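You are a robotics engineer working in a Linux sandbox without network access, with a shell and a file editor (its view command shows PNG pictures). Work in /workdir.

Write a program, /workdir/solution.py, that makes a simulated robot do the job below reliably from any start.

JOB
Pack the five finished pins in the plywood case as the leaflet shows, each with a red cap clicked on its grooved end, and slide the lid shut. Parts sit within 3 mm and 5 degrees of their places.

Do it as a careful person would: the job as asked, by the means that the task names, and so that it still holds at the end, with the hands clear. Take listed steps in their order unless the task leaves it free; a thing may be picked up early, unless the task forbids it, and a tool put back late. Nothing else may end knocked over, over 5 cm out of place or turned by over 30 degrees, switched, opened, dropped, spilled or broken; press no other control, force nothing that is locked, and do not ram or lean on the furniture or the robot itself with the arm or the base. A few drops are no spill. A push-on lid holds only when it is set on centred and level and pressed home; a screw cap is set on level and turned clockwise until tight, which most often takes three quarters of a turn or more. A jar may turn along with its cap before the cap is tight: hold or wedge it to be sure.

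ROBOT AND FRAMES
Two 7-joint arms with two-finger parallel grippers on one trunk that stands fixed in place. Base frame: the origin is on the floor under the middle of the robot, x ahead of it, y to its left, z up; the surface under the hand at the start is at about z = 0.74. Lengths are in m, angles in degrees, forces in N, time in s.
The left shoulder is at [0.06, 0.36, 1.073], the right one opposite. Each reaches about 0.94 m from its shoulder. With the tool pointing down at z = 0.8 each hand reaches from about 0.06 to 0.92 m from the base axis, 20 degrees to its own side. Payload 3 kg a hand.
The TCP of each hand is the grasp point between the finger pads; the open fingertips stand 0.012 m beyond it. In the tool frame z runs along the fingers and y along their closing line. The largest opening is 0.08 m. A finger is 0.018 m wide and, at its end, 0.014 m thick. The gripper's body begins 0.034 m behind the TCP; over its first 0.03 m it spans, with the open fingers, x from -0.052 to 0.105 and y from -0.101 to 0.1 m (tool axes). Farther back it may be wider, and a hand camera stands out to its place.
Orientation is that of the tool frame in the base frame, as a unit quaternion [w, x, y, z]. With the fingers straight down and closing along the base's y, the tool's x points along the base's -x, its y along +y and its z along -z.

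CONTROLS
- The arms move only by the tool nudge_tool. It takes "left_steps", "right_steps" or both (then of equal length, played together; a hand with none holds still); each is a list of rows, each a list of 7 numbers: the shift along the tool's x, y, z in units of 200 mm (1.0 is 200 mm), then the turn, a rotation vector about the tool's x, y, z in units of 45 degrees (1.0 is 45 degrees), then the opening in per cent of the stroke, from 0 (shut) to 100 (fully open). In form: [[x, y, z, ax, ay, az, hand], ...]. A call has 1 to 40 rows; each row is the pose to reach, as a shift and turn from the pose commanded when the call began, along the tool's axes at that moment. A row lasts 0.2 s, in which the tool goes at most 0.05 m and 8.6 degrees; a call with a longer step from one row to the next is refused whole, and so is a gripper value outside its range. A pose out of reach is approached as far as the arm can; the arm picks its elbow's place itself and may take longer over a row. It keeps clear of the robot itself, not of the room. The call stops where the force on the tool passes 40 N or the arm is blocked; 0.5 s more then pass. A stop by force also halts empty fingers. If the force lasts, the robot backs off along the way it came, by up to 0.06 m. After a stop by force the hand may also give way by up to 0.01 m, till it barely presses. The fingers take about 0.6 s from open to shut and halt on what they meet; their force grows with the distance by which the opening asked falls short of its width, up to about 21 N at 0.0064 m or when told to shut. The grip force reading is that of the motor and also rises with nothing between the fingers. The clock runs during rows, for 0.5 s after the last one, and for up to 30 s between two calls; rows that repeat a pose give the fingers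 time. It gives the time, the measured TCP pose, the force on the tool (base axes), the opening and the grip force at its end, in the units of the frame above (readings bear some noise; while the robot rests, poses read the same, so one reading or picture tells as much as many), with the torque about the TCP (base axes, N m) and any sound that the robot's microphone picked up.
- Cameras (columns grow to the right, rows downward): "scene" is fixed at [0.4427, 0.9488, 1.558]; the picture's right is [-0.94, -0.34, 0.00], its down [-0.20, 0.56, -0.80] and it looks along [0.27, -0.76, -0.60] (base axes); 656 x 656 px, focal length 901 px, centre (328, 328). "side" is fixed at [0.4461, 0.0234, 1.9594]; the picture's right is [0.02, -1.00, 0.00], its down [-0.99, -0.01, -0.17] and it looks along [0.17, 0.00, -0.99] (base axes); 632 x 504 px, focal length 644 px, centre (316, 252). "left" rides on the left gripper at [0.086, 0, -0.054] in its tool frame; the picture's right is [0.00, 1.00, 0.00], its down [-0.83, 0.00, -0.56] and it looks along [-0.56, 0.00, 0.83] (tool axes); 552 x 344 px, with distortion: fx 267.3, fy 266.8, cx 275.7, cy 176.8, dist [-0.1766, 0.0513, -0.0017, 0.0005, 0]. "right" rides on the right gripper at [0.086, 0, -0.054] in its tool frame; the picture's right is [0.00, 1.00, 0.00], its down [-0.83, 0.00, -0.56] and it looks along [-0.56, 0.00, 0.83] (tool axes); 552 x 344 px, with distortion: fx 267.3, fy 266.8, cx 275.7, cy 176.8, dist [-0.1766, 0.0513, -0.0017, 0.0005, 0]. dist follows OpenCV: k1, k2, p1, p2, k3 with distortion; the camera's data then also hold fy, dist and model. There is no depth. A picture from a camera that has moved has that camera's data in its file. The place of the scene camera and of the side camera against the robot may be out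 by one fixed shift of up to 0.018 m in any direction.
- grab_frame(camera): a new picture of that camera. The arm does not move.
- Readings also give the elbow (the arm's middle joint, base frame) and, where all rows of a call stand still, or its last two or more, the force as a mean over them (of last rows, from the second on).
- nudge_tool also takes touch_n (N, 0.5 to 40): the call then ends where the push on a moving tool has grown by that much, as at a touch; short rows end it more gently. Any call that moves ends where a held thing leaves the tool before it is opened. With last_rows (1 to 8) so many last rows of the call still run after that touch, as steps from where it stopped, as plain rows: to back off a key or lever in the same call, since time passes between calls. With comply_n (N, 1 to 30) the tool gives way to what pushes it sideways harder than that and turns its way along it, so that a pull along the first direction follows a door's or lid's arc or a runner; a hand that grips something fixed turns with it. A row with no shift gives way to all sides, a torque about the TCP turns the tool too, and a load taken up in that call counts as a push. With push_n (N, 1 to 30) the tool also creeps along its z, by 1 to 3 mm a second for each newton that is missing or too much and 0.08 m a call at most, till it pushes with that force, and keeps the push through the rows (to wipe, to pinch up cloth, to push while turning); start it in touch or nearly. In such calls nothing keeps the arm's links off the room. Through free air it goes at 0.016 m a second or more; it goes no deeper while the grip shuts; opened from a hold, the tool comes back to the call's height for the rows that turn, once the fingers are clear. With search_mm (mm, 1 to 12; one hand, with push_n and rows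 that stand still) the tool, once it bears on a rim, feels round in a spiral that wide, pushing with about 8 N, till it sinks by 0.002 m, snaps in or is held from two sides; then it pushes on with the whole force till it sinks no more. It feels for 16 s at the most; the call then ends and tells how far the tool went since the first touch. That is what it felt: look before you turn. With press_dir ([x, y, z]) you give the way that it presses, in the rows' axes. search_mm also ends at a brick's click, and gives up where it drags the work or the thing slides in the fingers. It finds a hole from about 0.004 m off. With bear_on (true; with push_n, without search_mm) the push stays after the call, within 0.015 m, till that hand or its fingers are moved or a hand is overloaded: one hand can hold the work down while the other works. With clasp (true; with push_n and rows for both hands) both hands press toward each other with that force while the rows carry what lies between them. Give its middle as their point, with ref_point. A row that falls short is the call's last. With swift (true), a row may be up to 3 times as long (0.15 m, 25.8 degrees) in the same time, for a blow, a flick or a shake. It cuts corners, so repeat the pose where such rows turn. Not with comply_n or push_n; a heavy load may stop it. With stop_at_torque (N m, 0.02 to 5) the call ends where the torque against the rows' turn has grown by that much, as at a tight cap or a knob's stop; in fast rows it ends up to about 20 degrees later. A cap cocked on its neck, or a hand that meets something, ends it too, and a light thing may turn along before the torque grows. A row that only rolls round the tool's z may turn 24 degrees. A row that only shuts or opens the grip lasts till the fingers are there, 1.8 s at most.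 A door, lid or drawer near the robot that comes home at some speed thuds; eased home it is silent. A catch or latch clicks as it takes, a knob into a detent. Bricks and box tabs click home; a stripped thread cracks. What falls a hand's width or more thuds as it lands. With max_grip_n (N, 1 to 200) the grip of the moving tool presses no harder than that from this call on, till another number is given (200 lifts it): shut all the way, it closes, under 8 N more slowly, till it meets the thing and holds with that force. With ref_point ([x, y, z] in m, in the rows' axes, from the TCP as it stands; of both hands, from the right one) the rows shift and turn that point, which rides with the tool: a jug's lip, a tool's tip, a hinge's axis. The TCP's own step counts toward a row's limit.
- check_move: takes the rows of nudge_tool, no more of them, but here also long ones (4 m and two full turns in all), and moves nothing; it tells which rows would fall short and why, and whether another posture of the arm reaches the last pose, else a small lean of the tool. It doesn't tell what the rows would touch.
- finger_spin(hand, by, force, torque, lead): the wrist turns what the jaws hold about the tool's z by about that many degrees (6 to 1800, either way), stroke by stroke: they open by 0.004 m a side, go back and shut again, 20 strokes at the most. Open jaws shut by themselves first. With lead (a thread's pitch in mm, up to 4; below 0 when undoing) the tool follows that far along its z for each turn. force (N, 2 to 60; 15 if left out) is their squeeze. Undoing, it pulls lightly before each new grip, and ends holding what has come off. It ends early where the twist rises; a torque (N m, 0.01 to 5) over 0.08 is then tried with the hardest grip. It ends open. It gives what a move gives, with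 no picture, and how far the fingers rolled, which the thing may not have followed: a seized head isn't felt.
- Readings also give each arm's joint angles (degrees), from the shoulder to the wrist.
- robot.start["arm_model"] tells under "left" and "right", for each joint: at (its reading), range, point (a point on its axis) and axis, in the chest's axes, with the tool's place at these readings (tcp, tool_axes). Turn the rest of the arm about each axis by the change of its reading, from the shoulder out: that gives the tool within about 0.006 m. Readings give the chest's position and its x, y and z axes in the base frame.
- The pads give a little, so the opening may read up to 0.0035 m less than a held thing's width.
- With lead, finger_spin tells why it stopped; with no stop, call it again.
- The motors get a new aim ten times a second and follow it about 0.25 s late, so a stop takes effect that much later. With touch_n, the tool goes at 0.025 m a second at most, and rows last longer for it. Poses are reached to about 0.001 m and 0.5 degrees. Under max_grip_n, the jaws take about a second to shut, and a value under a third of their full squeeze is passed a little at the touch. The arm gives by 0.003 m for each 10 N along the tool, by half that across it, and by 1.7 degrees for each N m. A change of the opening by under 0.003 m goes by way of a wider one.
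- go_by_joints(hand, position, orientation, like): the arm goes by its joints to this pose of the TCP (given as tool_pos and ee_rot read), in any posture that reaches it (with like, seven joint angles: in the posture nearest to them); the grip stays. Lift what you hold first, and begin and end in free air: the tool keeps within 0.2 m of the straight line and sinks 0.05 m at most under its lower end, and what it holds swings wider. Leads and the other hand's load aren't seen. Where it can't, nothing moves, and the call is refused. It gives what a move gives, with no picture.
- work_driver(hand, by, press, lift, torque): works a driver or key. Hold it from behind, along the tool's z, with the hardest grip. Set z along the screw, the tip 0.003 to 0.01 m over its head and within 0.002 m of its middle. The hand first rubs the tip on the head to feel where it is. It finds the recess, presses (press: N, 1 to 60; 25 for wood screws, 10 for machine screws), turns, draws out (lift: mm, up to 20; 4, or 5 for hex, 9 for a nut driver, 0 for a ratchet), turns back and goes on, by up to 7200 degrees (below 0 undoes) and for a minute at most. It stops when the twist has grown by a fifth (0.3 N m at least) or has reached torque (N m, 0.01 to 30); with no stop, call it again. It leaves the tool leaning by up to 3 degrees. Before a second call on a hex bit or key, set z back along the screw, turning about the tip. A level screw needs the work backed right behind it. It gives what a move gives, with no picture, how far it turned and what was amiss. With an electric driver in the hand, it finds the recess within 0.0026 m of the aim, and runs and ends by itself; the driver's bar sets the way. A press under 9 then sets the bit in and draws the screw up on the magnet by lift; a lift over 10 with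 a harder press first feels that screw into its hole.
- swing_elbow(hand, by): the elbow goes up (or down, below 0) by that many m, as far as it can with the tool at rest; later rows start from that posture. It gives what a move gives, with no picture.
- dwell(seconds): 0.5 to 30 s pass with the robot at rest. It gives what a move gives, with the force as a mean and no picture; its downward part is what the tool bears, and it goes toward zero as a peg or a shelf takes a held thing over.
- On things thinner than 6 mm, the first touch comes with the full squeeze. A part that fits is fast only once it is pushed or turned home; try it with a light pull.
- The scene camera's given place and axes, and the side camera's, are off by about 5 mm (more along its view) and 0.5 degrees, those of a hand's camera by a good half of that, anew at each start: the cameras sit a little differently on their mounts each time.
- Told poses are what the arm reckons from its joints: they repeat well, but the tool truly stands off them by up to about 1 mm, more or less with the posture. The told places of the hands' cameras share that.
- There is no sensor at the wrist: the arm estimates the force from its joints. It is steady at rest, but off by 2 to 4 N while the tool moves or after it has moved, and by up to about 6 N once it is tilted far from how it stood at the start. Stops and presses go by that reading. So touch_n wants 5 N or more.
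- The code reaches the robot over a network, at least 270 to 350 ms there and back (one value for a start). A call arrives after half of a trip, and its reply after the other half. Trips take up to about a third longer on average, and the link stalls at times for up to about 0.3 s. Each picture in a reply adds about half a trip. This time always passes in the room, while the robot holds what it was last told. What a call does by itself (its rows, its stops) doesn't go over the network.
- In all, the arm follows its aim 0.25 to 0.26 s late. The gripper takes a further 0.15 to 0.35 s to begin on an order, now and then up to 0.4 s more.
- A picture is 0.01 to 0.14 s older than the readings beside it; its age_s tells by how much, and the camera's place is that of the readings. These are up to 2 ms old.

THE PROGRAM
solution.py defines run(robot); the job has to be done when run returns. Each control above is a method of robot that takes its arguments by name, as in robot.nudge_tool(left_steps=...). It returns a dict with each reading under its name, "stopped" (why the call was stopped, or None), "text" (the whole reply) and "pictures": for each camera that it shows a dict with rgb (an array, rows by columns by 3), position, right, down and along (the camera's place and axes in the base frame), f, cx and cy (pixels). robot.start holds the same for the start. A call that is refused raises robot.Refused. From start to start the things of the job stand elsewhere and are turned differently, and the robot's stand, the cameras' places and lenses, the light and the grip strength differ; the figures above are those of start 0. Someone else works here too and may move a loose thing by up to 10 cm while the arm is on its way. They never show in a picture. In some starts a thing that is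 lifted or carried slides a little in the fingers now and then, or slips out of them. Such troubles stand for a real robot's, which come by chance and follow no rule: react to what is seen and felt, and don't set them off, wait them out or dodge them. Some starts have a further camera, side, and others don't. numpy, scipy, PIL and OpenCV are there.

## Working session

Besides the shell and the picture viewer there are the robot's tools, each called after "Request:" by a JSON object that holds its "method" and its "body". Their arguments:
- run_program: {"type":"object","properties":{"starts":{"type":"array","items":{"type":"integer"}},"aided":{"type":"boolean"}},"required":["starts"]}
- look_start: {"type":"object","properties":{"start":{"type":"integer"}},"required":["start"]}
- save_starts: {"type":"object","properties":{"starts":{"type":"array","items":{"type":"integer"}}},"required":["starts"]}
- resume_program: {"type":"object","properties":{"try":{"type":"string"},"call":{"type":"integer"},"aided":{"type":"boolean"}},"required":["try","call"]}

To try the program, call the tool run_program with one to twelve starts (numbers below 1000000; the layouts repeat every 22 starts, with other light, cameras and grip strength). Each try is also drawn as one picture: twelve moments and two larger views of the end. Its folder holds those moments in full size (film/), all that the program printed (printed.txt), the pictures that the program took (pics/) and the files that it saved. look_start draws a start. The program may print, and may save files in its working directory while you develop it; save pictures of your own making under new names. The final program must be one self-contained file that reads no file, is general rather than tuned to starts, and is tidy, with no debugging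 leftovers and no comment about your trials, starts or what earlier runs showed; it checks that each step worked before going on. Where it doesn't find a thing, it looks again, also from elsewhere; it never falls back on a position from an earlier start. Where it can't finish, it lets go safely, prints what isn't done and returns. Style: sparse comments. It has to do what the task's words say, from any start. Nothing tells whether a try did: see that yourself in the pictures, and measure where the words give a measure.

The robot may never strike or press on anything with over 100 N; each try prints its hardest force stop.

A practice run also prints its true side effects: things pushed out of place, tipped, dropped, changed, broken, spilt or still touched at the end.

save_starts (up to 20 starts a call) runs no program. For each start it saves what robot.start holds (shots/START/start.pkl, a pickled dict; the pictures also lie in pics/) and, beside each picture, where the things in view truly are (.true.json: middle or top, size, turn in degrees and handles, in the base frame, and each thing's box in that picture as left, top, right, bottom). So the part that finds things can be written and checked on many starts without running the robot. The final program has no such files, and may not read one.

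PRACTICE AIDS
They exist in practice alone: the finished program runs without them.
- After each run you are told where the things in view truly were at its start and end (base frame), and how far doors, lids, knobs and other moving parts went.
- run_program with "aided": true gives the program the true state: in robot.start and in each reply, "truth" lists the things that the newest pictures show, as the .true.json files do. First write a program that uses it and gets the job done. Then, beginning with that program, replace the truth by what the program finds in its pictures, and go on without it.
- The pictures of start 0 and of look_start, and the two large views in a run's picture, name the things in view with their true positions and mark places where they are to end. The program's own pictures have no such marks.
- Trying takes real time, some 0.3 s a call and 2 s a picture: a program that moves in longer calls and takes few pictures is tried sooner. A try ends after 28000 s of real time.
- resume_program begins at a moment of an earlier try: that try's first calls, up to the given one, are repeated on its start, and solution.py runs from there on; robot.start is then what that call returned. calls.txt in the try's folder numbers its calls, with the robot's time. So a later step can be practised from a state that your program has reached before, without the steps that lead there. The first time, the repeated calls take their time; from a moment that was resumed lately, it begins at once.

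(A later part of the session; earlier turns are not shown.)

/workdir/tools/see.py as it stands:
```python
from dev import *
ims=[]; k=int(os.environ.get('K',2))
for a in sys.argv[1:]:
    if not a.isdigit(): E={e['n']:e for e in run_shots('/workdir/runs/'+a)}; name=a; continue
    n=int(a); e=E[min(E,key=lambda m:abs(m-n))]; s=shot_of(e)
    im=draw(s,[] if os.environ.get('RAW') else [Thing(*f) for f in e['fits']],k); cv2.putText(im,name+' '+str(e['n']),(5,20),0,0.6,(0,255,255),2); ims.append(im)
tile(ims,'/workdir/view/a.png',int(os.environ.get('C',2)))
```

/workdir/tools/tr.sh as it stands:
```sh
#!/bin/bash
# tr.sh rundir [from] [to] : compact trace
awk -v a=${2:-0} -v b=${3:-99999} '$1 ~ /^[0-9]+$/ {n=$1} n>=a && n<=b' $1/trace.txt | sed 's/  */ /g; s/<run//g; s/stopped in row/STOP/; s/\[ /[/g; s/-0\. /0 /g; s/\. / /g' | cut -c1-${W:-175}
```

Request:
{"method": "run_program", "body": {"starts": [268,269,270,271,272,273,274,275,276,277,278,279]}}

```text
start 268: the program ran to its end; ended at 695 s after 314 calls; force stops 0; side effects: none; picture: runs/057_start268/film.png
truly, at the start (base frame, m): plywood case middle [0.78, -0.031, 0.769], turned -86.0 degrees; beech comb middle [0.798, -0.233, 0.75], turned -91.0 degrees; black comb middle [0.839, 0.193, 0.748], turned -93.0 degrees; beech comb middle [0.898, -0.234, 0.75], turned -61.0 degrees; black comb middle [0.895, 0.17, 0.748], turned -73.0 degrees; finished steel pin middle [0.77, 0.309, 0.823], turned -110.0 degrees; finished steel pin middle [0.755, 0.266, 0.823], turned -110.0 degrees; finished steel pin middle [0.739, 0.224, 0.823], turned -110.0 degrees; finished steel pin middle [0.724, 0.182, 0.823], turned -110.0 degrees; finished steel pin middle [0.708, 0.14, 0.823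], turned -110.0 degrees; sliding plywood lid middle [0.626, -0.323, 0.752], turned -89.0 degrees; red end cap middle [0.557, 0.293, 0.749], turned -71.0 degrees; red end cap middle [0.576, 0.201, 0.749], turned -93.0 degrees; red end cap middle [0.605, 0.282, 0.749], turned -57.0 degrees; red end cap middle [0.633, 0.223, 0.749], turned -91.0 degrees; red end cap middle [0.613, 0.095, 0.749], turned -56.0 degrees
truly, at the end (base frame, m): plywood case middle [0.78, -0.031, 0.769], turned -86.0 degrees; beech comb middle [0.819, -0.028, 0.756], turned -86.0 degrees; black comb middle [0.818, -0.028, 0.775], turned 94.0 degrees; beech comb middle [0.742, -0.034, 0.756], turned -86.0 degrees; black comb middle [0.742, -0.034, 0.775], turned -86.0 degrees; finished steel pin middle [0.775, 0.033, 0.766], turned -86.0 degrees; finished steel pin middle [0.784, -0.095, 0.766], turned -86.0 degrees; finished steel pin middle [0.776, 0.001, 0.766], turned -86.0 degrees; finished steel pin middle [0.781, -0.063, 0.766], turned -86.0 degrees; finished steel pin middle [0.78, -0.031, 0.766], turned -86.0 degrees; sliding plywood lid middle [0.776, -0.031, 0.798], turned -86.0 degrees; red end cap middle [0.853, -0.09, 0.766], turned -86.0 degrees; red end cap middle [0.85, -0.058, 0.766], turned -86.0 degrees; red end cap middle [0.845, 0.006, 0.766], turned -86.0 degrees; red end cap middle [0.844, 0.038, 0.766], turned -86.0 degrees; red end cap middle [0.849, -0.026, 0.766], turned 94.0 degrees

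start 269: the program ran to its end; ended at 652 s after 308 calls; force stops 0; side effects: none; picture: runs/057_start269/film.png
truly, at the start (base frame, m): plywood case middle [0.755, -0.014, 0.769], turned -82.0 degrees; beech comb middle [0.889, -0.251, 0.75], turned -92.0 degrees; black comb middle [0.842, 0.245, 0.748], turned -95.0 degrees; beech comb middle [0.833, -0.265, 0.75], turned -108.0 degrees; black comb middle [0.886, 0.149, 0.748], turned -95.0 degrees; finished steel pin middle [0.744, 0.392, 0.823], turned -83.0 degrees; finished steel pin middle [0.749, 0.347, 0.823], turned -83.0 degrees; finished steel pin middle [0.754, 0.303, 0.823], turned -83.0 degrees; finished steel pin middle [0.76, 0.258, 0.823], turned -83.0 degrees; finished steel pin middle [0.765, 0.213, 0.823], turned -83.0 degrees; sliding plywood lid middle [0.68, -0.323, 0.752], turned -82.0 degrees; red end cap middle [0.674, 0.275, 0.749], turned -123.0 degrees; red end cap middle [0.589, 0.277, 0.749], turned -111.0 degrees; red end cap middle [0.595, 0.139, 0.749], turned -60.0 degrees; red end cap middle [0.572, 0.191, 0.749], turned -112.0 degrees; red end cap middle [0.568, 0.081, 0.749], turned -63.0 degrees
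truly, at the end (base frame, m): plywood case middle [0.755, -0.014, 0.769], turned -82.0 degrees; beech comb middle [0.717, -0.02, 0.756], turned -82.0 degrees; black comb middle [0.792, -0.009, 0.775], turned -82.0 degrees; beech comb middle [0.793, -0.009, 0.756], turned -82.0 degrees; black comb middle [0.717, -0.02, 0.775], turned -82.0 degrees; finished steel pin middle [0.744, 0.049, 0.766], turned -82.0 degrees; finished steel pin middle [0.764, -0.078, 0.766], turned -82.0 degrees; finished steel pin middle [0.749, 0.017, 0.766], turned -82.0 degrees; finished steel pin middle [0.758, -0.046, 0.766], turned -82.0 degrees; finished steel pin middle [0.754, -0.014, 0.766], turned -82.0 degrees; sliding plywood lid middle [0.75, -0.015, 0.798], turned -82.0 degrees; red end cap middle [0.817, 0.027, 0.766], turned -82.0 degrees; red end cap middle [0.832, -0.068, 0.766], turned -82.0 degrees; red end cap middle [0.827, -0.036, 0.766], turned 98.0 degrees; red end cap middle [0.813, 0.059, 0.766], turned -82.0 degrees; red end cap middle [0.822, -0.005, 0.766], turned 98.0 degrees

start 270: the program ran to its end; ended at 891 s after 376 calls; force stops 0; side effects: none; picture: runs/057_start270/film.png
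truly, at the start (base frame, m): plywood case middle [0.798, -0.045, 0.769], turned -89.0 degrees; beech comb middle [0.904, -0.251, 0.75], turned -106.0 degrees; black comb middle [0.849, 0.226, 0.748], turned -93.0 degrees; beech comb middle [0.795, -0.291, 0.75], turned -88.0 degrees; black comb middle [0.919, 0.233, 0.748], turned -67.0 degrees; finished steel pin middle [0.757, 0.337, 0.823], turned -84.0 degrees; finished steel pin middle [0.761, 0.292, 0.823], turned -84.0 degrees; finished steel pin middle [0.766, 0.247, 0.823], turned -84.0 degrees; finished steel pin middle [0.771, 0.202, 0.823], turned -84.0 degrees; finished steel pin middle [0.776, 0.158, 0.823], turned -84.0 degrees; sliding plywood lid middle [0.646, -0.347, 0.752], turned -75.0 degrees; red end cap middle [0.557, 0.307, 0.749], turned -97.0 degrees; red end cap middle [0.685, 0.166, 0.749], turned -61.0 degrees; red end cap middle [0.585, 0.128, 0.749], turned -121.0 degrees; red end cap middle [0.588, 0.208, 0.749], turned -61.0 degrees; red end cap middle [0.592, 0.17, 0.749], turned -59.0 degrees
truly, at the end (base frame, m): plywood case middle [0.689, -0.046, 0.769], turned -90.0 degrees; beech comb middle [0.651, -0.046, 0.756], turned -90.0 degrees; black comb middle [0.728, -0.045, 0.775], turned -90.0 degrees; beech comb middle [0.727, -0.046, 0.756], turned -90.0 degrees; black comb middle [0.997, 0.236, 0.748], turned -65.0 degrees; finished steel pin middle [0.688, 0.018, 0.766], turned -90.0 degrees; finished steel pin middle [0.688, -0.11, 0.766], turned -90.0 degrees; finished steel pin middle [0.688, -0.014, 0.766], turned -90.0 degrees; finished steel pin middle [0.688, -0.078, 0.766], turned -90.0 degrees; finished steel pin middle [0.688, -0.046, 0.766], turned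 -90.0 degrees; sliding plywood lid middle [0.646, -0.347, 0.752], turned -75.0 degrees; red end cap middle [0.757, 0.019, 0.766], turned -90.0 degrees; red end cap middle [0.757, -0.109, 0.766], turned -90.0 degrees; red end cap middle [0.757, -0.045, 0.766], turned -90.0 degrees; red end cap middle [0.757, -0.013, 0.766], turned 90.0 degrees; red end cap middle [0.757, -0.077, 0.766], turned -90.0 degrees
[180] Setback: the cap left the fingers.
[286] Setback: the black comb is not where it was.
[378] Not done, as a black comb is nowhere to be seen. Still to go in: 1 x black comb, 1 x lid.

start 271: the program ran to its end; ended at 913 s after 392 calls; force stops 0; side effects: none; picture: runs/057_start271/film.png
truly, at the start (base frame, m): plywood case middle [0.754, 0.006, 0.769], turned -82.0 degrees; beech comb middle [0.888, -0.263, 0.75], turned -92.0 degrees; black comb middle [0.842, 0.266, 0.748], turned -88.0 degrees; beech comb middle [0.837, -0.271, 0.75], turned -82.0 degrees; black comb middle [0.904, 0.202, 0.748], turned -81.0 degrees; finished steel pin middle [0.763, 0.381, 0.823], turned -92.0 degrees; finished steel pin middle [0.762, 0.336, 0.823], turned -92.0 degrees; finished steel pin middle [0.76, 0.291, 0.823], turned -92.0 degrees; finished steel pin middle [0.758, 0.246, 0.823], turned -92.0 degrees; finished steel pin middle [0.756, 0.201, 0.823], turned -92.0 degrees; sliding plywood lid middle [0.688, -0.335, 0.752], turned -91.0 degrees; red end cap middle [0.56, 0.284, 0.749], turned -65.0 degrees; red end cap middle [0.55, 0.202, 0.749], turned -94.0 degrees; red end cap middle [0.646, 0.254, 0.749], turned -103.0 degrees; red end cap middle [0.682, 0.158, 0.749], turned -89.0 degrees; red end cap middle [0.616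, 0.144, 0.749], turned -66.0 degrees
truly, at the end (base frame, m): plywood case middle [0.753, 0.007, 0.769], turned -81.0 degrees; beech comb middle [0.715, 0.002, 0.756], turned -81.0 degrees; black comb middle [0.79, 0.013, 0.775], turned -81.0 degrees; beech comb middle [0.79, 0.013, 0.756], turned -81.0 degrees; black comb middle [0.715, 0.002, 0.775], turned -81.0 degrees; finished steel pin middle [0.742, 0.07, 0.766], turned -81.0 degrees; finished steel pin middle [0.751, 0.007, 0.766], turned 99.0 degrees; finished steel pin middle [0.761, -0.056, 0.766], turned -81.0 degrees; finished steel pin middle [0.747, 0.039, 0.766], turned -81.0 degrees; finished steel pin middle [0.756, -0.025, 0.766], turned -81.0 degrees; sliding plywood lid middle [0.749, 0.006, 0.798], turned -81.0 degrees; red end cap middle [0.82, 0.017, 0.766], turned 99.0 degrees; red end cap middle [0.811, 0.081, 0.766], turned -81.0 degrees; red end cap middle [0.83, -0.046, 0.766], turned -81.0 degrees; red end cap middle [0.824, -0.014, 0.766], turned 99.0 degrees; red end cap middle [0.815, 0.049, 0.766], turned 99.0 degrees
[130] Setback: the capped pin has shifted in the fingers.
[144] Setback: the capped pin left the fingers.
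[281] Setback: the capped pin is not where it was.

start 272: the program ran to its end; ended at 670 s after 302 calls; force stops 0; side effects: none; picture: runs/057_start272/film.png
truly, at the start (base frame, m): plywood case middle [0.78, -0.042, 0.769], turned -81.0 degrees; beech comb middle [0.8, -0.266, 0.75], turned -95.0 degrees; black comb middle [0.846, 0.202, 0.748], turned -84.0 degrees; beech comb middle [0.903, -0.279, 0.75], turned -89.0 degrees; black comb middle [0.886, 0.193, 0.748], turned -90.0 degrees; finished steel pin middle [0.744, 0.306, 0.823], turned -83.0 degrees; finished steel pin middle [0.749, 0.261, 0.823], turned -83.0 degrees; finished steel pin middle [0.755, 0.217, 0.823], turned -83.0 degrees; finished steel pin middle [0.76, 0.172, 0.823], turned -83.0 degrees; finished steel pin middle [0.765, 0.127, 0.823], turned -83.0 degrees; sliding plywood lid middle [0.671, -0.312, 0.752], turned -79.0 degrees; red end cap middle [0.624, 0.333, 0.749], turned -70.0 degrees; red end cap middle [0.722, 0.362, 0.749], turned -79.0 degrees; red end cap middle [0.565, 0.173, 0.749], turned -122.0 degrees; red end cap middle [0.607, 0.088, 0.749], turned -76.0 degrees; red end cap middle [0.646, 0.173, 0.749], turned -97.0 degrees
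truly, at the end (base frame, m): plywood case middle [0.779, -0.042, 0.769], turned -81.0 degrees; beech comb middle [0.817, -0.036, 0.756], turned -81.0 degrees; black comb middle [0.817, -0.036, 0.775], turned -81.0 degrees; beech comb middle [0.742, -0.048, 0.756], turned -81.0 degrees; black comb middle [0.742, -0.048, 0.775], turned -81.0 degrees; finished steel pin middle [0.768, 0.021, 0.766], turned -81.0 degrees; finished steel pin middle [0.789, -0.105, 0.766], turned -81.0 degrees; finished steel pin middle [0.774, -0.01, 0.766], turned -81.0 degrees; finished steel pin middle [0.784, -0.074, 0.766], turned -81.0 degrees; finished steel pin middle [0.778, -0.042, 0.766], turned -81.0 degrees; sliding plywood lid middle [0.775, -0.043, 0.798], turned -81.0 degrees; red end cap middle [0.852, -0.062, 0.766], turned 99.0 degrees; red end cap middle [0.857, -0.094, 0.766], turned -81.0 degrees; red end cap middle [0.846, -0.031, 0.766], turned 99.0 degrees; red end cap middle [0.836, 0.032, 0.766], turned -81.0 degrees; leaflet middle [1.037, 0.012, 0.873], turned -88.0 degrees

start 273: the program ran to its end; ended at 696 s after 317 calls; force stops 0; side effects: none; picture: runs/057_start273/film.png
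truly, at the start (base frame, m): plywood case middle [0.832, 0.0, 0.769], turned -91.0 degrees; beech comb middle [0.778, -0.215, 0.75], turned -78.0 degrees; black comb middle [0.83, 0.217, 0.748], turned -90.0 degrees; beech comb middle [0.843, -0.253, 0.75], turned -98.0 degrees; black comb middle [0.894, 0.258, 0.748], turned -91.0 degrees; finished steel pin middle [0.697, 0.328, 0.823], turned -86.0 degrees; finished steel pin middle [0.7, 0.283, 0.823], turned -86.0 degrees; finished steel pin middle [0.703, 0.238, 0.823], turned -86.0 degrees; finished steel pin middle [0.706, 0.193, 0.823], turned -86.0 degrees; finished steel pin middle [0.709, 0.149, 0.823], turned -86.0 degrees; sliding plywood lid middle [0.64, -0.317, 0.752], turned -81.0 degrees; red end cap middle [0.576, 0.361, 0.749], turned -103.0 degrees; red end cap middle [0.588, 0.318, 0.749], turned -85.0 degrees; red end cap middle [0.559, 0.19, 0.749], turned -86.0 degrees; red end cap middle [0.608, 0.234, 0.749], turned -118.0 degrees; red end cap middle [0.704, 0.045, 0.749], turned -115.0 degrees
truly, at the end (base frame, m): plywood case middle [0.818, -0.002, 0.769], turned -91.0 degrees; beech comb middle [0.857, -0.002, 0.756], turned -91.0 degrees; black comb middle [0.856, -0.002, 0.775], turned -91.0 degrees; beech comb middle [0.78, -0.001, 0.756], turned -91.0 degrees; black comb middle [0.781, -0.001, 0.775], turned -91.0 degrees; finished steel pin middle [0.818, 0.062, 0.766], turned -91.0 degrees; finished steel pin middle [0.816, -0.066, 0.766], turned -91.0 degrees; finished steel pin middle [0.818, 0.03, 0.766], turned -91.0 degrees; finished steel pin middle [0.816, -0.034, 0.766], turned -91.0 degrees; finished steel pin middle [0.817, -0.002, 0.766], turned -91.0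 degrees; sliding plywood lid middle [0.814, -0.002, 0.798], turned -91.0 degrees; red end cap middle [0.885, -0.035, 0.766], turned -91.0 degrees; red end cap middle [0.887, 0.061, 0.766], turned -91.0 degrees; red end cap middle [0.885, -0.067, 0.766], turned -91.0 degrees; red end cap middle [0.886, -0.003, 0.766], turned -91.0 degrees; leaflet middle [1.074, -0.087, 0.873], turned -99.0 degrees

start 274: the program ran to its end; ended at 696 s after 314 calls; force stops 0; side effects: none; picture: runs/057_start274/film.png
truly, at the start (base frame, m): plywood case middle [0.791, -0.032, 0.769], turned -90.0 degrees; beech comb middle [0.806, -0.263, 0.75], turned -86.0 degrees; black comb middle [0.823, 0.24, 0.748], turned -71.0 degrees; beech comb middle [0.889, -0.269, 0.75], turned -112.0 degrees; black comb middle [0.937, 0.241, 0.748], turned -88.0 degrees; finished steel pin middle [0.719, 0.305, 0.823], turned -89.0 degrees; finished steel pin middle [0.72, 0.26, 0.823], turned -89.0 degrees; finished steel pin middle [0.72, 0.215, 0.823], turned -89.0 degrees; finished steel pin middle [0.72, 0.17, 0.823], turned -89.0 degrees; finished steel pin middle [0.721, 0.125, 0.823], turned -89.0 degrees; sliding plywood lid middle [0.643, -0.253, 0.752], turned -95.0 degrees; red end cap middle [0.583, 0.238, 0.749], turned -91.0 degrees; red end cap middle [0.626, 0.288, 0.749], turned -60.0 degrees; red end cap middle [0.584, 0.274, 0.749], turned -124.0 degrees; red end cap middle [0.555, 0.155, 0.749], turned -97.0 degrees; red end cap middle [0.555, 0.113, 0.749], turned -80.0 degrees
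truly, at the end (base frame, m): plywood case middle [0.791, -0.032, 0.769], turned -90.0 degrees; beech comb middle [0.829, -0.032, 0.756], turned -90.0 degrees; black comb middle [0.829, -0.032, 0.775], turned -90.0 degrees; beech comb middle [0.753, -0.032, 0.756], turned -90.0 degrees; black comb middle [0.752, -0.032, 0.775], turned -90.0 degrees; finished steel pin middle [0.79, 0.032, 0.766], turned -90.0 degrees; finished steel pin middle [0.788, -0.096, 0.766], turned -90.0 degrees; finished steel pin middle [0.79, 0.0, 0.766], turned -90.0 degrees; finished steel pin middle [0.789, -0.064, 0.766], turned -90.0 degrees; finished steel pin middle [0.79, -0.032, 0.766], turned -90.0 degrees; sliding plywood lid middle [0.786, -0.031, 0.798], turned -90.0 degrees; red end cap middle [0.858, -0.064, 0.766], turned 90.0 degrees; red end cap middle [0.859, 0.032, 0.766], turned -91.0 degrees; red end cap middle [0.859, -0.032, 0.766], turned -90.0 degrees; red end cap middle [0.857, -0.096, 0.766], turned -91.0 degrees; red end cap middle [0.859, 0.0, 0.766], turned -90.0 degrees

start 275: the program ran to its end; ended at 680 s after 313 calls; force stops 0; side effects: none; picture: runs/057_start275/film.png
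truly, at the start (base frame, m): plywood case middle [0.789, -0.021, 0.769], turned -106.0 degrees; beech comb middle [0.797, -0.297, 0.75], turned -92.0 degrees; black comb middle [0.847, 0.243, 0.748], turned -87.0 degrees; beech comb middle [0.845, -0.273, 0.75], turned -91.0 degrees; black comb middle [0.919, 0.207, 0.748], turned -87.0 degrees; finished steel pin middle [0.727, 0.335, 0.823], turned -79.0 degrees; finished steel pin middle [0.735, 0.291, 0.823], turned -79.0 degrees; finished steel pin middle [0.744, 0.247, 0.823], turned -79.0 degrees; finished steel pin middle [0.753, 0.202, 0.823], turned -79.0 degrees; finished steel pin middle [0.761, 0.158, 0.823], turned -79.0 degrees; sliding plywood lid middle [0.655, -0.293, 0.752], turned -108.0 degrees; red end cap middle [0.619, 0.349, 0.749], turned -83.0 degrees; red end cap middle [0.591, 0.282, 0.749], turned -99.0 degrees; red end cap middle [0.568, 0.222, 0.749], turned -66.0 degrees; red end cap middle [0.638, 0.213, 0.749], turned -109.0 degrees; red end cap middle [0.597, 0.089, 0.749], turned -51.0 degrees
truly, at the end (base frame, m): plywood case middle [0.789, -0.021, 0.769], turned -106.0 degrees; beech comb middle [0.826, -0.032, 0.756], turned -106.0 degrees; black comb middle [0.825, -0.031, 0.775], turned -106.0 degrees; beech comb middle [0.752, -0.01, 0.756], turned -106.0 degrees; black comb middle [0.752, -0.01, 0.775], turned -106.0 degrees; finished steel pin middle [0.805, 0.041, 0.766], turned -106.0 degrees; finished steel pin middle [0.77, -0.082, 0.766], turned -106.0 degrees; finished steel pin middle [0.797, 0.01, 0.766], turned -106.0 degrees; finished steel pin middle [0.779, -0.051, 0.766], turned -106.0 degrees; finished steel pin middle [0.788, -0.021, 0.766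], turned -106.0 degrees; sliding plywood lid middle [0.785, -0.019, 0.798], turned -106.0 degrees; red end cap middle [0.863, -0.009, 0.766], turned -106.0 degrees; red end cap middle [0.845, -0.07, 0.766], turned -106.0 degrees; red end cap middle [0.871, 0.022, 0.766], turned 74.0 degrees; red end cap middle [0.836, -0.101, 0.766], turned -106.0 degrees; red end cap middle [0.854, -0.04, 0.766], turned 74.0 degrees

start 276: the program ran to its end; ended at 657 s after 309 calls; force stops 0; side effects: none; picture: runs/057_start276/film.png
truly, at the start (base frame, m): plywood case middle [0.755, -0.026, 0.769], turned -97.0 degrees; beech comb middle [0.793, -0.25, 0.75], turned -91.0 degrees; black comb middle [0.833, 0.251, 0.748], turned -78.0 degrees; beech comb middle [0.889, -0.268, 0.75], turned -79.0 degrees; black comb middle [0.898, 0.194, 0.748], turned -83.0 degrees; finished steel pin middle [0.749, 0.314, 0.823], turned -95.0 degrees; finished steel pin middle [0.745, 0.269, 0.823], turned -95.0 degrees; finished steel pin middle [0.741, 0.224, 0.823], turned -95.0 degrees; finished steel pin middle [0.737, 0.179, 0.823], turned -95.0 degrees; finished steel pin middle [0.733, 0.134, 0.823], turned -95.0 degrees; sliding plywood lid middle [0.646, -0.302, 0.752], turned -103.0 degrees; red end cap middle [0.727, 0.384, 0.749], turned -78.0 degrees; red end cap middle [0.578, 0.316, 0.749], turned -115.0 degrees; red end cap middle [0.668, 0.278, 0.749], turned -66.0 degrees; red end cap middle [0.63, 0.194, 0.749], turned -76.0 degrees; red end cap middle [0.639, 0.127, 0.749], turned -122.0 degrees
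truly, at the end (base frame, m): plywood case middle [0.703, -0.009, 0.769], turned -98.0 degrees; beech comb middle [0.74, -0.015, 0.756], turned -98.0 degrees; black comb middle [0.74, -0.015, 0.775], turned -98.0 degrees; beech comb middle [0.665, -0.005, 0.756], turned -98.0 degrees; black comb middle [0.665, -0.005, 0.775], turned -98.0 degrees; finished steel pin middle [0.71, 0.054, 0.766], turned -98.0 degrees; finished steel pin middle [0.693, -0.073, 0.766], turned -98.0 degrees; finished steel pin middle [0.706, 0.022, 0.766], turned -98.0 degrees; finished steel pin middle [0.698, -0.041, 0.766], turned -98.0 degrees; finished steel pin middle [0.702, -0.01, 0.766], turned -98.0 degrees; sliding plywood lid middle [0.698, -0.008, 0.798], turned -98.0 degrees; red end cap middle [0.766, -0.05, 0.766], turned 83.0 degrees; red end cap middle [0.779, 0.045, 0.766], turned -98.0 degrees; red end cap middle [0.762, -0.082, 0.766], turned -98.0 degrees; red end cap middle [0.774, 0.013, 0.766], turned -98.0 degrees; red end cap middle [0.77, -0.019, 0.766], turned -98.0 degrees

start 277: the program ran to its end; ended at 666 s after 315 calls; force stops 0; side effects: none; picture: runs/057_start277/film.png
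truly, at the start (base frame, m): plywood case middle [0.787, -0.019, 0.769], turned -121.0 degrees; beech comb middle [0.882, -0.287, 0.75], turned -87.0 degrees; black comb middle [0.802, 0.249, 0.748], turned -77.0 degrees; beech comb middle [0.81, -0.294, 0.75], turned -78.0 degrees; black comb middle [0.861, 0.258, 0.748], turned -96.0 degrees; finished steel pin middle [0.717, 0.364, 0.823], turned -94.0 degrees; finished steel pin middle [0.714, 0.319, 0.823], turned -94.0 degrees; finished steel pin middle [0.711, 0.274, 0.823], turned -94.0 degrees; finished steel pin middle [0.709, 0.229, 0.823], turned -94.0 degrees; finished steel pin middle [0.706, 0.184, 0.823], turned -94.0 degrees; sliding plywood lid middle [0.683, -0.371, 0.752], turned -93.0 degrees; red end cap middle [0.589, 0.315, 0.749], turned -55.0 degrees; red end cap middle [0.569, 0.261, 0.749], turned -99.0 degrees; red end cap middle [0.568, 0.181, 0.749], turned -84.0 degrees; red end cap middle [0.622, 0.097, 0.749], turned -92.0 degrees; red end cap middle [0.635, 0.133, 0.749], turned -65.0 degrees
truly, at the end (base frame, m): plywood case middle [0.786, -0.02, 0.769], turned -122.0 degrees; beech comb middle [0.754, 0.0, 0.756], turned -122.0 degrees; black comb middle [0.818, -0.04, 0.775], turned -122.0 degrees; beech comb middle [0.818, -0.04, 0.756], turned -122.0 degrees; black comb middle [0.754, 0.0, 0.775], turned -122.0 degrees; finished steel pin middle [0.819, 0.035, 0.766], turned -122.0 degrees; finished steel pin middle [0.752, -0.074, 0.766], turned -122.0 degrees; finished steel pin middle [0.802, 0.008, 0.766], turned -122.0 degrees; finished steel pin middle [0.768, -0.046, 0.766], turned -122.0 degrees; finished steel pin middle [0.785, -0.02, 0.766], turned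 -122.0 degrees; sliding plywood lid middle [0.783, -0.018, 0.798], turned -122.0 degrees; red end cap middle [0.86, -0.029, 0.766], turned -122.0 degrees; red end cap middle [0.81, -0.11, 0.766], turned -122.0 degrees; red end cap middle [0.878, -0.002, 0.766], turned -122.0 degrees; red end cap middle [0.826, -0.083, 0.766], turned 58.0 degrees; red end cap middle [0.844, -0.056, 0.766], turned -122.0 degrees

start 278: the program ran to its end; ended at 1013 s after 466 calls; force stops 0; side effects: none; picture: runs/057_start278/film.png
truly, at the start (base frame, m): plywood case middle [0.781, -0.022, 0.769], turned -118.0 degrees; beech comb middle [0.782, -0.263, 0.75], turned -92.0 degrees; black comb middle [0.852, 0.252, 0.748], turned -89.0 degrees; beech comb middle [0.932, -0.261, 0.75], turned -77.0 degrees; black comb middle [0.907, 0.217, 0.748], turned -101.0 degrees; finished steel pin middle [0.7, 0.338, 0.823], turned -84.0 degrees; finished steel pin middle [0.705, 0.294, 0.823], turned -84.0 degrees; finished steel pin middle [0.71, 0.249, 0.823], turned -84.0 degrees; finished steel pin middle [0.715, 0.204, 0.823], turned -84.0 degrees; finished steel pin middle [0.72, 0.159, 0.823], turned -84.0 degrees; sliding plywood lid middle [0.657, -0.318, 0.752], turned -80.0 degrees; red end cap middle [0.678, 0.394, 0.749], turned -79.0 degrees; red end cap middle [0.563, 0.237, 0.749], turned -61.0 degrees; red end cap middle [0.55, 0.168, 0.749], turned -87.0 degrees; red end cap middle [0.627, 0.214, 0.749], turned -124.0 degrees; red end cap middle [0.626, 0.055, 0.749], turned -70.0 degrees
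truly, at the end (base frame, m): plywood case middle [0.781, -0.021, 0.769], turned -118.0 degrees; beech comb middle [0.815, -0.039, 0.756], turned -118.0 degrees; black comb middle [0.814, -0.039, 0.775], turned 62.0 degrees; beech comb middle [0.747, -0.003, 0.756], turned 62.0 degrees; black comb middle [0.747, -0.003, 0.775], turned -118.0 degrees; finished steel pin middle [0.809, 0.036, 0.766], turned -118.0 degrees; finished steel pin middle [0.75, -0.077, 0.766], turned -118.0 degrees; finished steel pin middle [0.794, 0.008, 0.766], turned -118.0 degrees; finished steel pin middle [0.765, -0.049, 0.766], turned -118.0 degrees; finished steel pin middle [0.78, -0.021, 0.766], turned -118.0 degrees; sliding plywood lid middle [0.777, -0.019, 0.798], turned -118.0 degrees; red end cap middle [0.841, -0.053, 0.766], turned 62.0 degrees; red end cap middle [0.811, -0.109, 0.766], turned -118.0 degrees; red end cap middle [0.871, 0.004, 0.766], turned -118.0 degrees; red end cap middle [0.826, -0.081, 0.766], turned -118.0 degrees; red end cap middle [0.855, -0.024, 0.766], turned 62.0 degrees
[123] Setback: the case does not stay within reach.
[433] Setback: the lid has shifted in the fingers.

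start 279: the program ran to its end; ended at 936 s after 419 calls; force stops 0; side effects: none; picture: runs/057_start279/film.png
truly, at the start (base frame, m): plywood case middle [0.752, -0.009, 0.769], turned -93.0 degrees; beech comb middle [0.802, -0.239, 0.75], turned -89.0 degrees; black comb middle [0.81, 0.206, 0.748], turned -101.0 degrees; beech comb middle [0.87, -0.289, 0.75], turned -68.0 degrees; black comb middle [0.866, 0.27, 0.748], turned -94.0 degrees; finished steel pin middle [0.724, 0.316, 0.823], turned -96.0 degrees; finished steel pin middle [0.719, 0.271, 0.823], turned -96.0 degrees; finished steel pin middle [0.714, 0.227, 0.823], turned -96.0 degrees; finished steel pin middle [0.71, 0.182, 0.823], turned -96.0 degrees; finished steel pin middle [0.705, 0.137, 0.823], turned -96.0 degrees; sliding plywood lid middle [0.659, -0.261, 0.752], turned -84.0 degrees; red end cap middle [0.701, 0.411, 0.749], turned -63.0 degrees; red end cap middle [0.64, 0.286, 0.749], turned -69.0 degrees; red end cap middle [0.633, 0.118, 0.749], turned -88.0 degrees; red end cap middle [0.586, 0.218, 0.749], turned -115.0 degrees; red end cap middle [0.576, 0.084, 0.749], turned -53.0 degrees
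truly, at the end (base frame, m): plywood case middle [0.751, -0.008, 0.769], turned -93.0 degrees; beech comb middle [0.79, -0.01, 0.756], turned -93.0 degrees; black comb middle [0.79, -0.01, 0.775], turned -93.0 degrees; beech comb middle [0.713, -0.006, 0.756], turned 87.0 degrees; black comb middle [0.713, -0.006, 0.775], turned -93.0 degrees; finished steel pin middle [0.754, 0.056, 0.766], turned -93.0 degrees; finished steel pin middle [0.748, -0.072, 0.766], turned -93.0 degrees; finished steel pin middle [0.752, 0.024, 0.766], turned -93.0 degrees; finished steel pin middle [0.748, -0.04, 0.766], turned -93.0 degrees; finished steel pin middle [0.75, -0.008, 0.766], turned -93.0 degrees; sliding plywood lid middle [0.747, -0.008, 0.798], turned -93.0 degrees; red end cap middle [0.821, 0.021, 0.766], turned -93.0 degrees; red end cap middle [0.817, -0.075, 0.766], turned -93.0 degrees; red end cap middle [0.819, -0.011, 0.766], turned 87.0 degrees; red end cap middle [0.823, 0.052, 0.766], turned -93.0 degrees; red end cap middle [0.817, -0.043, 0.766], turned 87.0 degrees
[229] Setback: the cap did not click.
[237] Setback: the cap is not where it was.
```

```bash
cd /workdir; W=150 tools/tr.sh runs/057_start270 268 330 | grep -v 'LOOK\|offset<' | head -70
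```

```text
268 559.8 l set_jaws<close_on<grasp [848.6 240.2 18.8] yaw -92.6 [-0.2 -7.9] w 11.2 F [-2.3 -1 0 ] q 1 70 13 57 -18 47 -76 
269 561.5 l lift<take<tackle [848.8 240.8 59 ] yaw -92.6 [-0.2 -7.9] w 11.2 F [-0.2 -1.6 -1.1] q 0 64 14 61 -17 49 -76 
270 564.9 l travel<go<hover [724.8 -34.3 102.3] yaw -91.0 [-0.2 -0.1] w 11.0 F [-0.7 -1.4 -0.6] q 21 59 16 62 -16 61 -54 
 fit check_load<hover<pack_comb black comb [724.7 -49.5 82.9 1.8 -0.1 -0.9] d [0.6 0.3 0 0 2.1 0 ] 0.84 
 fit confirm<hover<pack_comb case [688.3 -50.1 0 0 0 -0.5] d [0.9 0 0 0 0 0 ] 0.92 
272 567.7 l lower_comb<pack_comb [725.6 -34.7 92.4] yaw -90.1 [-9.7 -0.1] w 11.0 F [-0.2 -0.3 -1 ] q 15 58 21 69 -12 51 -57 
273 569.1 l lower_comb<pack_comb [726.5 -35.7 81.9] yaw -90.5 [-10.1 0.2] w 11.0 F [0.1 0.4 -0.7] q 15 59 21 68 -12 50 -58 
274 572.9 l lower_comb<pack_comb [727.1 -30.1 48.9] yaw -90.5 [-9.6 -0.1] w 11.0 F [0.3 -6 7.9] q 16 62 20 68 -12 48 -58 
275 574.8 l set_jaws<let_go<pack_comb [727.1 -29.9 48.9] yaw -90.4 [-9.4 -0.1] w 19.0 F [1.5 -1.2 -0.1] q 16 62 20 68 -12 48 -58 
276 576.8 l let_go<pack_comb [727.2 -17.8 102.3] yaw -90.4 [-9.8 0 ] w 19.0 F [0.1 -2 0.6] q 13 55 21 72 -11 50 -59 
277 580.8 l pack_comb [706.1 -49.7 135 ] yaw -0.5 [0 -0.2] w 19.0 F [0.5 -0.5 0.9] q 31 53 2 66 -2 60 33 
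 fit confirm<check_packed<pack_comb case [689 -46.5 0 0 0 0 ] d [0.6 3.5 0 0 0 0.5] 0.91 
 SNAP 278 black comb 8
279 589.8 l travel<go<rake [872 261.7 90 ] yaw -156.9 [16.7 -38.4] w 80.0 F [-1.4 -1.4 -2.4] q 9 57 -4 76 -60 20 -96 
 fit confirm<rake<tackle black comb [918.4 231.7 0 0 0 23.4] d [-0.4 0 0 0 0 0.2] 0.85 
282 593.9 l rake<tackle<fetch [920.8 262.6 47.6] yaw -156.8 [16.3 -38.7] w 80.0 F [-1 -2.2 -1.6] q 6 74 1 51 -53 26 -108 
283 595.7 l rake<tackle<fetch [919.5 262.6 26.3] yaw -156.4 [17 -38.4] w 80.0 F [-0.3 -2.7 -0.1] q 7 78 1 48 -53 26 -107 
284 600.0 l rake<tackle<fetch [852.9 282.4 24.5] yaw -156.8 [11.8 -27.7] w 80.0 F [0.1 -3.2 -1.1] q 0 62 6 74 -51 23 -111 
285 602.7 l rake<tackle<fetch [807.4 282.6 94.6] yaw -156.8 [11.8 -27.7] w 80.0 F [0.7 -1.4 0.9] q 0 46 6 93 -53 22 -107 
 fit confirm<rake<tackle black comb [836.2 263.7 0 0 0 27.3] d [-11 17.9 0 0 0 3.9] 0.23 
##### Setback: the black comb is not where it was.
287 604.8 l set_jaws<let_go<draw_back [807.5 282.4 94.5] yaw -156.9 [11.7 -27.8] w 80.0 F [0.5 -1.3 0.8] q 0 46 6 93 -53 22 -107 
288 606.4 l let_go<draw_back [793.3 275.9 120.5] yaw -156.9 [11.7 -27.8] w 80.0 F [0.1 -2.3 -0.3] q 0 41 7 97 -53 22 -107 
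289 608.2 l rise<draw_back [793.2 275.8 224.5] yaw -156.9 [11.7 -27.8] w 80.0 F [-1.9 -0.6 -0.4] q -4 31 14 99 -44 30 -116 
 SNAP 289 hunt black comb
290 614.6 l travel<go<look_round [793.5 252.3 260.5] yaw 0.1 [0.1 0.2] w 80.0 F [1.3 -1.2 1.8] q 8 40 1 70 -1 70 9 
292 618.8 l travel<go<look_round [835.2 307 259.5] yaw -74.9 [0.1 0.1] w 80.0 F [0.9 -2 0.7] q -2 51 12 51 -9 78 -68 
294 623.3 l travel<go<look_round [816.2 288.2 259.6] yaw -149.9 [0.1 -0.2] w 80.0 F [-0.2 -1.7 0 ] q -9 46 23 62 -18 74 -137 
 fit confirm<look_round<hunt block [765.8 246 0 0 0 6.2] d [0.1 -0.1 0 0 0 0 ] 0.99 
 STRAY black comb [853.4 251.7 770 ] none 5s
296 634.4 l travel<go<look_round [821.6 251.6 135.3] yaw -0.1 [0 -0.] w 80.0 F [-0.1 -1.4 1 ] q 9 54 -1 64 1 62 8 
298 638.4 l travel<go<look_round [841.8 280.4 134.5] yaw -74.7 [0.3 -0.1] w 80.0 F [1.2 -1.6 0.4] q 0 60 10 55 -10 66 -65 
300 642.6 l travel<go<look_round [837.2 271.5 135.1] yaw -150.2 [0.1 -0.2] w 80.0 F [1 -3.8 2.1] q -5 60 22 57 -20 66 -136 
 fit confirm<look_round<hunt block [765.1 246.7 0 0 0 6.3] d [-0.6 0.7 0 0 0 0.1] 0.97 
 STRAY black comb [853.4 251.7 770 ] none 5s
302 654.2 l travel<go<look_round [563.5 100.4 259.7] yaw -0.1 [-0.5 0.1] w 80.0 F [0.7 -1.2 0.5] q 14 8 13 120 -2 52 28 
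304 658.4 l travel<go<look_round [605 155.6 260.2] yaw -74.6 [0.1 0.2] w 80.0 F [0.7 -0.8 0.8] q 6 11 15 116 -4 54 -52 
306 662.7 l travel<go<look_round [669.9 128.7 259.7] yaw -150.1 [0.3 0.1] w 80.0 F [-1.1 -1.3 0.3] q 1 24 23 99 -11 60 -123 
 fit confirm<look_round<hunt block [765.5 245.5 0 0 0 6.3] d [0.2 -1.1 0 0 0 0 ] 0.95 
 fit confirm<look_round<hunt case [688.3 -47 0 0 0 0.1] d [-0.7 -0.4 0 0 0 0 ] 0.94 
 STRAY black comb [620 100 770.] none 8s
308 675.1 l travel<go<look_round [782.6 99.3 260.1] yaw -0.3 [0.2 -0.1] w 80.0 F [0 -2.7 0.2] q 21 47 -1 58 1 75 19 
310 679.0 l travel<go<look_round [807.4 160.1 259.8] yaw -74.6 [0 -0.] w 80.0 F [0.1 -0.8 0.2] q 10 50 10 54 -7 77 -57 
312 683.4 l travel<go<look_round [787.4 157.5 259 ] yaw -150.2 [0.2 -0.2] w 80.0 F [-0.5 -1.2 2.6] q 2 45 22 65 -16 73 -128 
 fit confirm<look_round<hunt block [765.7 245.5 0 0 0 6.2] d [0.2 0 0 0 0 -0.1] 0.92 
 fit confirm<look_round<hunt case [688 -46.7 0 0 0 0 ] d [-0.3 0.3 0 0 0 -0.1] 0.93 
 STRAY black comb [840 100 770.] none 4s
314 694.7 l travel<park<go [500.9 479.9 309.7] yaw 0.1 [0.2 0 ] w 80.0 F [0 -0.8 1.2] q -18 -14 3 138 1 56 -16 
315 698.1 r travel<go<look_round [562.9 -100 259.1] yaw 0.0 [0.1 0 ] w 80.0 F [-1.2 1 -1.8] q 20 8 7 120 -1 52 28 
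317 702.2 r travel<go<look_round [605 -155.1 260.3] yaw 75.0 [-0.2 -0.1] w 80.0 F [-1.7 2 -1.9] q 11 10 10 116 -2 54 -53 
319 706.5 r travel<go<look_round [669.8 -129.5 259.8] yaw 149.7 [0.1 0.1] w 80.0 F [-0.9 3.6 -0.5] q 5 22 18 100 -8 59 -124 
 fit confirm<look_round<hunt case [688.8 -45.5 0 0 0 0.1] d [0.8 1.2 0 0 0 0.1] 0.93 
 fit confirm<look_round<hunt lid [646 -347.8 0 0 0 14.8] d [1.2 -0.8 0 0 0 -0.1] 0.90 
 STRAY black comb [620 -100 770.] none 5s
321 718.4 r travel<go<look_round [782.4 -99.2 259.7] yaw 0.3 [-0.1 -0.1] w 80.0 F [-2.1 1.8 -1.2] q 23 47 -5 58 4 75 18 
323 722.5 r travel<go<look_round [808.6 -160.2 259.8] yaw 74.6 [-0.1 -0.1] w 80.0 F [-1.8 1.3 -0.1] q 12 50 6 54 -5 76 -58 
325 727.0 r travel<go<look_round [787.4 -157.3 260 ] yaw 150.3 [0 -0.] w 80.0 F [-1.1 2.2 -0.6] q 6 44 15 65 -11 72 -130 
 fit confirm<look_round<hunt case [688.7 -45.2 0 0 0 0.1] d [-0.1 0.3 0 0 0 0 ] 0.92 
 STRAY black comb [840 -100 770.] none 4s
327 738.2 r travel<park<go [499.1 -480 308.3] yaw -0.1 [0.1 -0.3] w 80.0 F [-1.1 1.8 1.1] q -12 -14 -4 138 -1 56 -14 
328 740.6 l travel<go<look_round [562.1 299.7 260.5] yaw -0.2 [-0.1 -0.1] w 80.0 F [-0.6 -0.4 0.8] q -8 -2 15 132 1 50 6 
330 744.4 l travel<go<look_round [605.4 356 260.1] yaw -74.9 [-0.1 0.5] w 80.0 F [1.2 -1.8 -0.4] q -11 5 12 124 -1 52 -74 
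```

View /workdir/runs/057_start270/film.png

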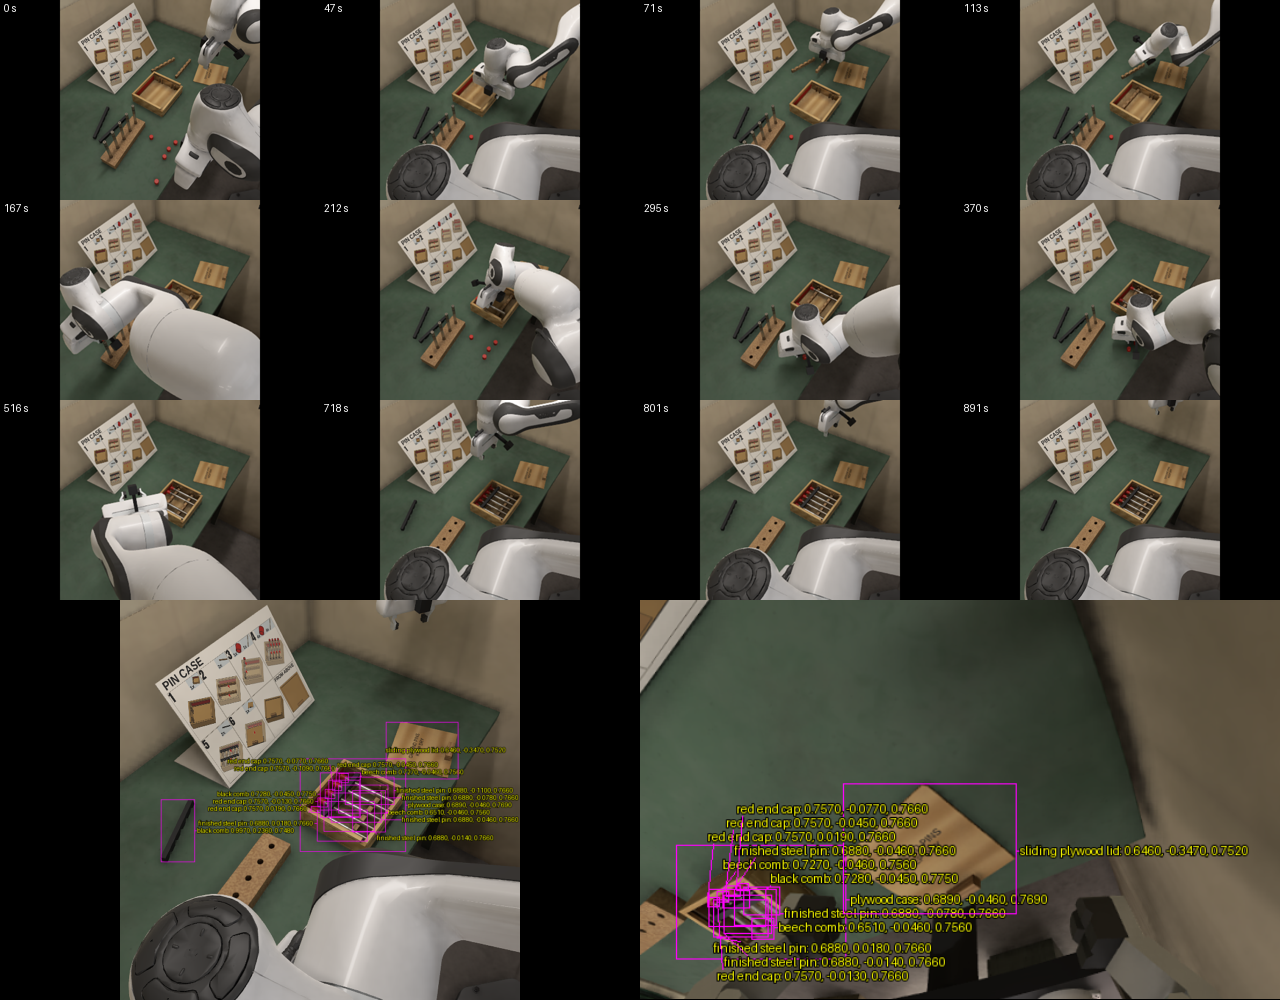

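```bash
cd /workdir && K=1 C=2 ./py tools/see.py 057_start270 281 286 291 297; for d in runs/0{38,39,42,48,49,54,57}_*; do awk -v d=$(basename $d) '$1 ~ /^[0-9]+$/ {n=$1} /fit confirm<(grasp|rake|hover)/ { s=$0; sub(/.* d \[/,"",s); split(s,a," "); sc=$NF; if (sc<0.55 || a[1]*a[1]+a[2]*a[2]>400) {t=$0; gsub(/  */," ",t); print d, n, substr(t,1,120)} }' $d/trace.txt | head -3; done
```

```text
038_start103 249  fit confirm<grasp<take cap [633.2 120.2 0. -0. 0. -0. ] d [ 0.6 -0.2 0. -0. -0. -0. ] 0.04 
039_start225 70  fit confirm<grasp<take cap [568.9 190.4 -0. -0. 0. 0. ] d [-1.7 -1.5 -0. -0. 0. -0. ] 0.10 
039_start230 20  fit confirm<grasp<bring_case case [788.5 -47.2 -0. 0. -0. -0.4] d [ -2.4 -16.7 0. 0. -0. 0.2] 0.38 
042_start238 22  fit confirm<grasp<bring_case case [779. -44. -0. 0. 0. -8.9] d [ 4.3 -15.5 0. -0. -0. -0. ] 0.35 
042_start239 44  fit confirm<grasp<take beech comb [ 783.8 -263.5 -0. -0. 0. 2.5] d [-5. -0.7 -0. -0. 0. 0.6] 0.20 
042_start240 53  fit confirm<grasp<take beech comb [ 803.9 -226.6 6.4 3.5 -90. 3.5] d [-0. 0.3 -1.1 0.7 0. -0. ] 0.10 
048_start246 32  fit confirm<grasp<take beech comb [ 798.9 -231.9 -0. -0. 0. -0.8] d [ 0.7 0.6 -0. 0. 0. 0.3] 0.20 
048_start248 265  fit confirm<rake<tackle black comb [865.8 236. -0. 0. 0. 24.1] d [ 0.3 -20.4 0. -0. 0. 0.8] 0.94 
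048_start249 51  fit confirm<rake<tackle beech comb [ 826. -264.6 0. -0. 0. -3.6] d [-1.9 -0.6 -0. -0. -0. -1.7] 0.16 
048_start253 204  fit confirm<grasp<take cap [597.5 93. -0. -0. -0. 0. ] d [ 0.3 4.7 -0. 0. -0. -0. ] 0.15 
049_start258 139  fit confirm<grasp<take cap [617.5 192.5 -0. -0. 0. 0. ] d [ 3.1 -0.7 0. -0. -0. 0. ] 0.05 
049_start260 22  fit confirm<grasp<bring_case case [780.9 -32.1 -0. 0. -0. -9.9] d [ 4.1 -3.2 0. -0. -0. -0.9] 0.18 
049_start261 66  fit confirm<rake<tackle beech comb [ 884.6 -223.7 -0. -0. -0. -8.9] d [-2. -4. -0. 0. -0. -1.6] 0.39 
049_start262 22  fit confirm<grasp<bring_case case [736.9 -23. -0. 0. 0. -16.9] d [-15.3 -3.4 -0. -0. 0. 3.4] 0.16 
049_start264 22  fit confirm<grasp<bring_case case [783.9 -44.3 0. -0. -0. -2.1] d [-7.1 -7.5 0. 0. 0. 3.7] 0.26 
054_start280 22  fit confirm<grasp<slide_case case [804.9 -35.4 -0. -0. -0. -23.8] d [13. -1.3 -0. -0. -0. -2.2] 0.16 
054_start283 36  fit confirm<grasp<slide_case case [765.4 -41.3 0. 0. -0. 8.3] d [ 2.8 1.9 0. 0. -0. 0.3] 0.32 
054_start290 55  fit confirm<rake<tackle beech comb [ 816.7 -238.2 -0. -0. -0. 30.6] d [-1.7 -2.6 -0. 0. -0. 1.3] 0.14 
057_start269 55  fit confirm<rake<tackle beech comb [ 822.2 -271. 0. -0. -0. 6.7] d [ -4.7 -19.6 0. -0. 0. 8.3] 0.72 
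057_start270 286  fit confirm<rake<tackle black comb [836.2 263.7 -0. 0. -0. 27.3] d [-11. 17.9 0. 0. 0. 3.9] 0.23 
057_start271 281  fit confirm<grasp<take capped pin [ 699.9 -208.9 6.4 -23.2 -86.3 -23.8] d [-0.1 2.6 2.6 -0.9 -0. -0. ] 0.33 
057_start274 106  fit confirm<grasp<take cap [555.9 153.2 0. -0. 0. 0. ] d [ 1.6 -1.6 0. -0. 0. 0. ] 0.09 
057_start276 22  fit confirm<grasp<slide_case case [758.4 -25.4 -0. 0. -0. -6.8] d [ 3.2 1.2 -0. 0. -0. 0.6] 0.53 
057_start278 128  fit confirm<grasp<take cap [573.9 59.1 -0. -0. 0. 0. ] d [-1.1 -0.9 -0. -0. 0. 0. ] 0.12 
```

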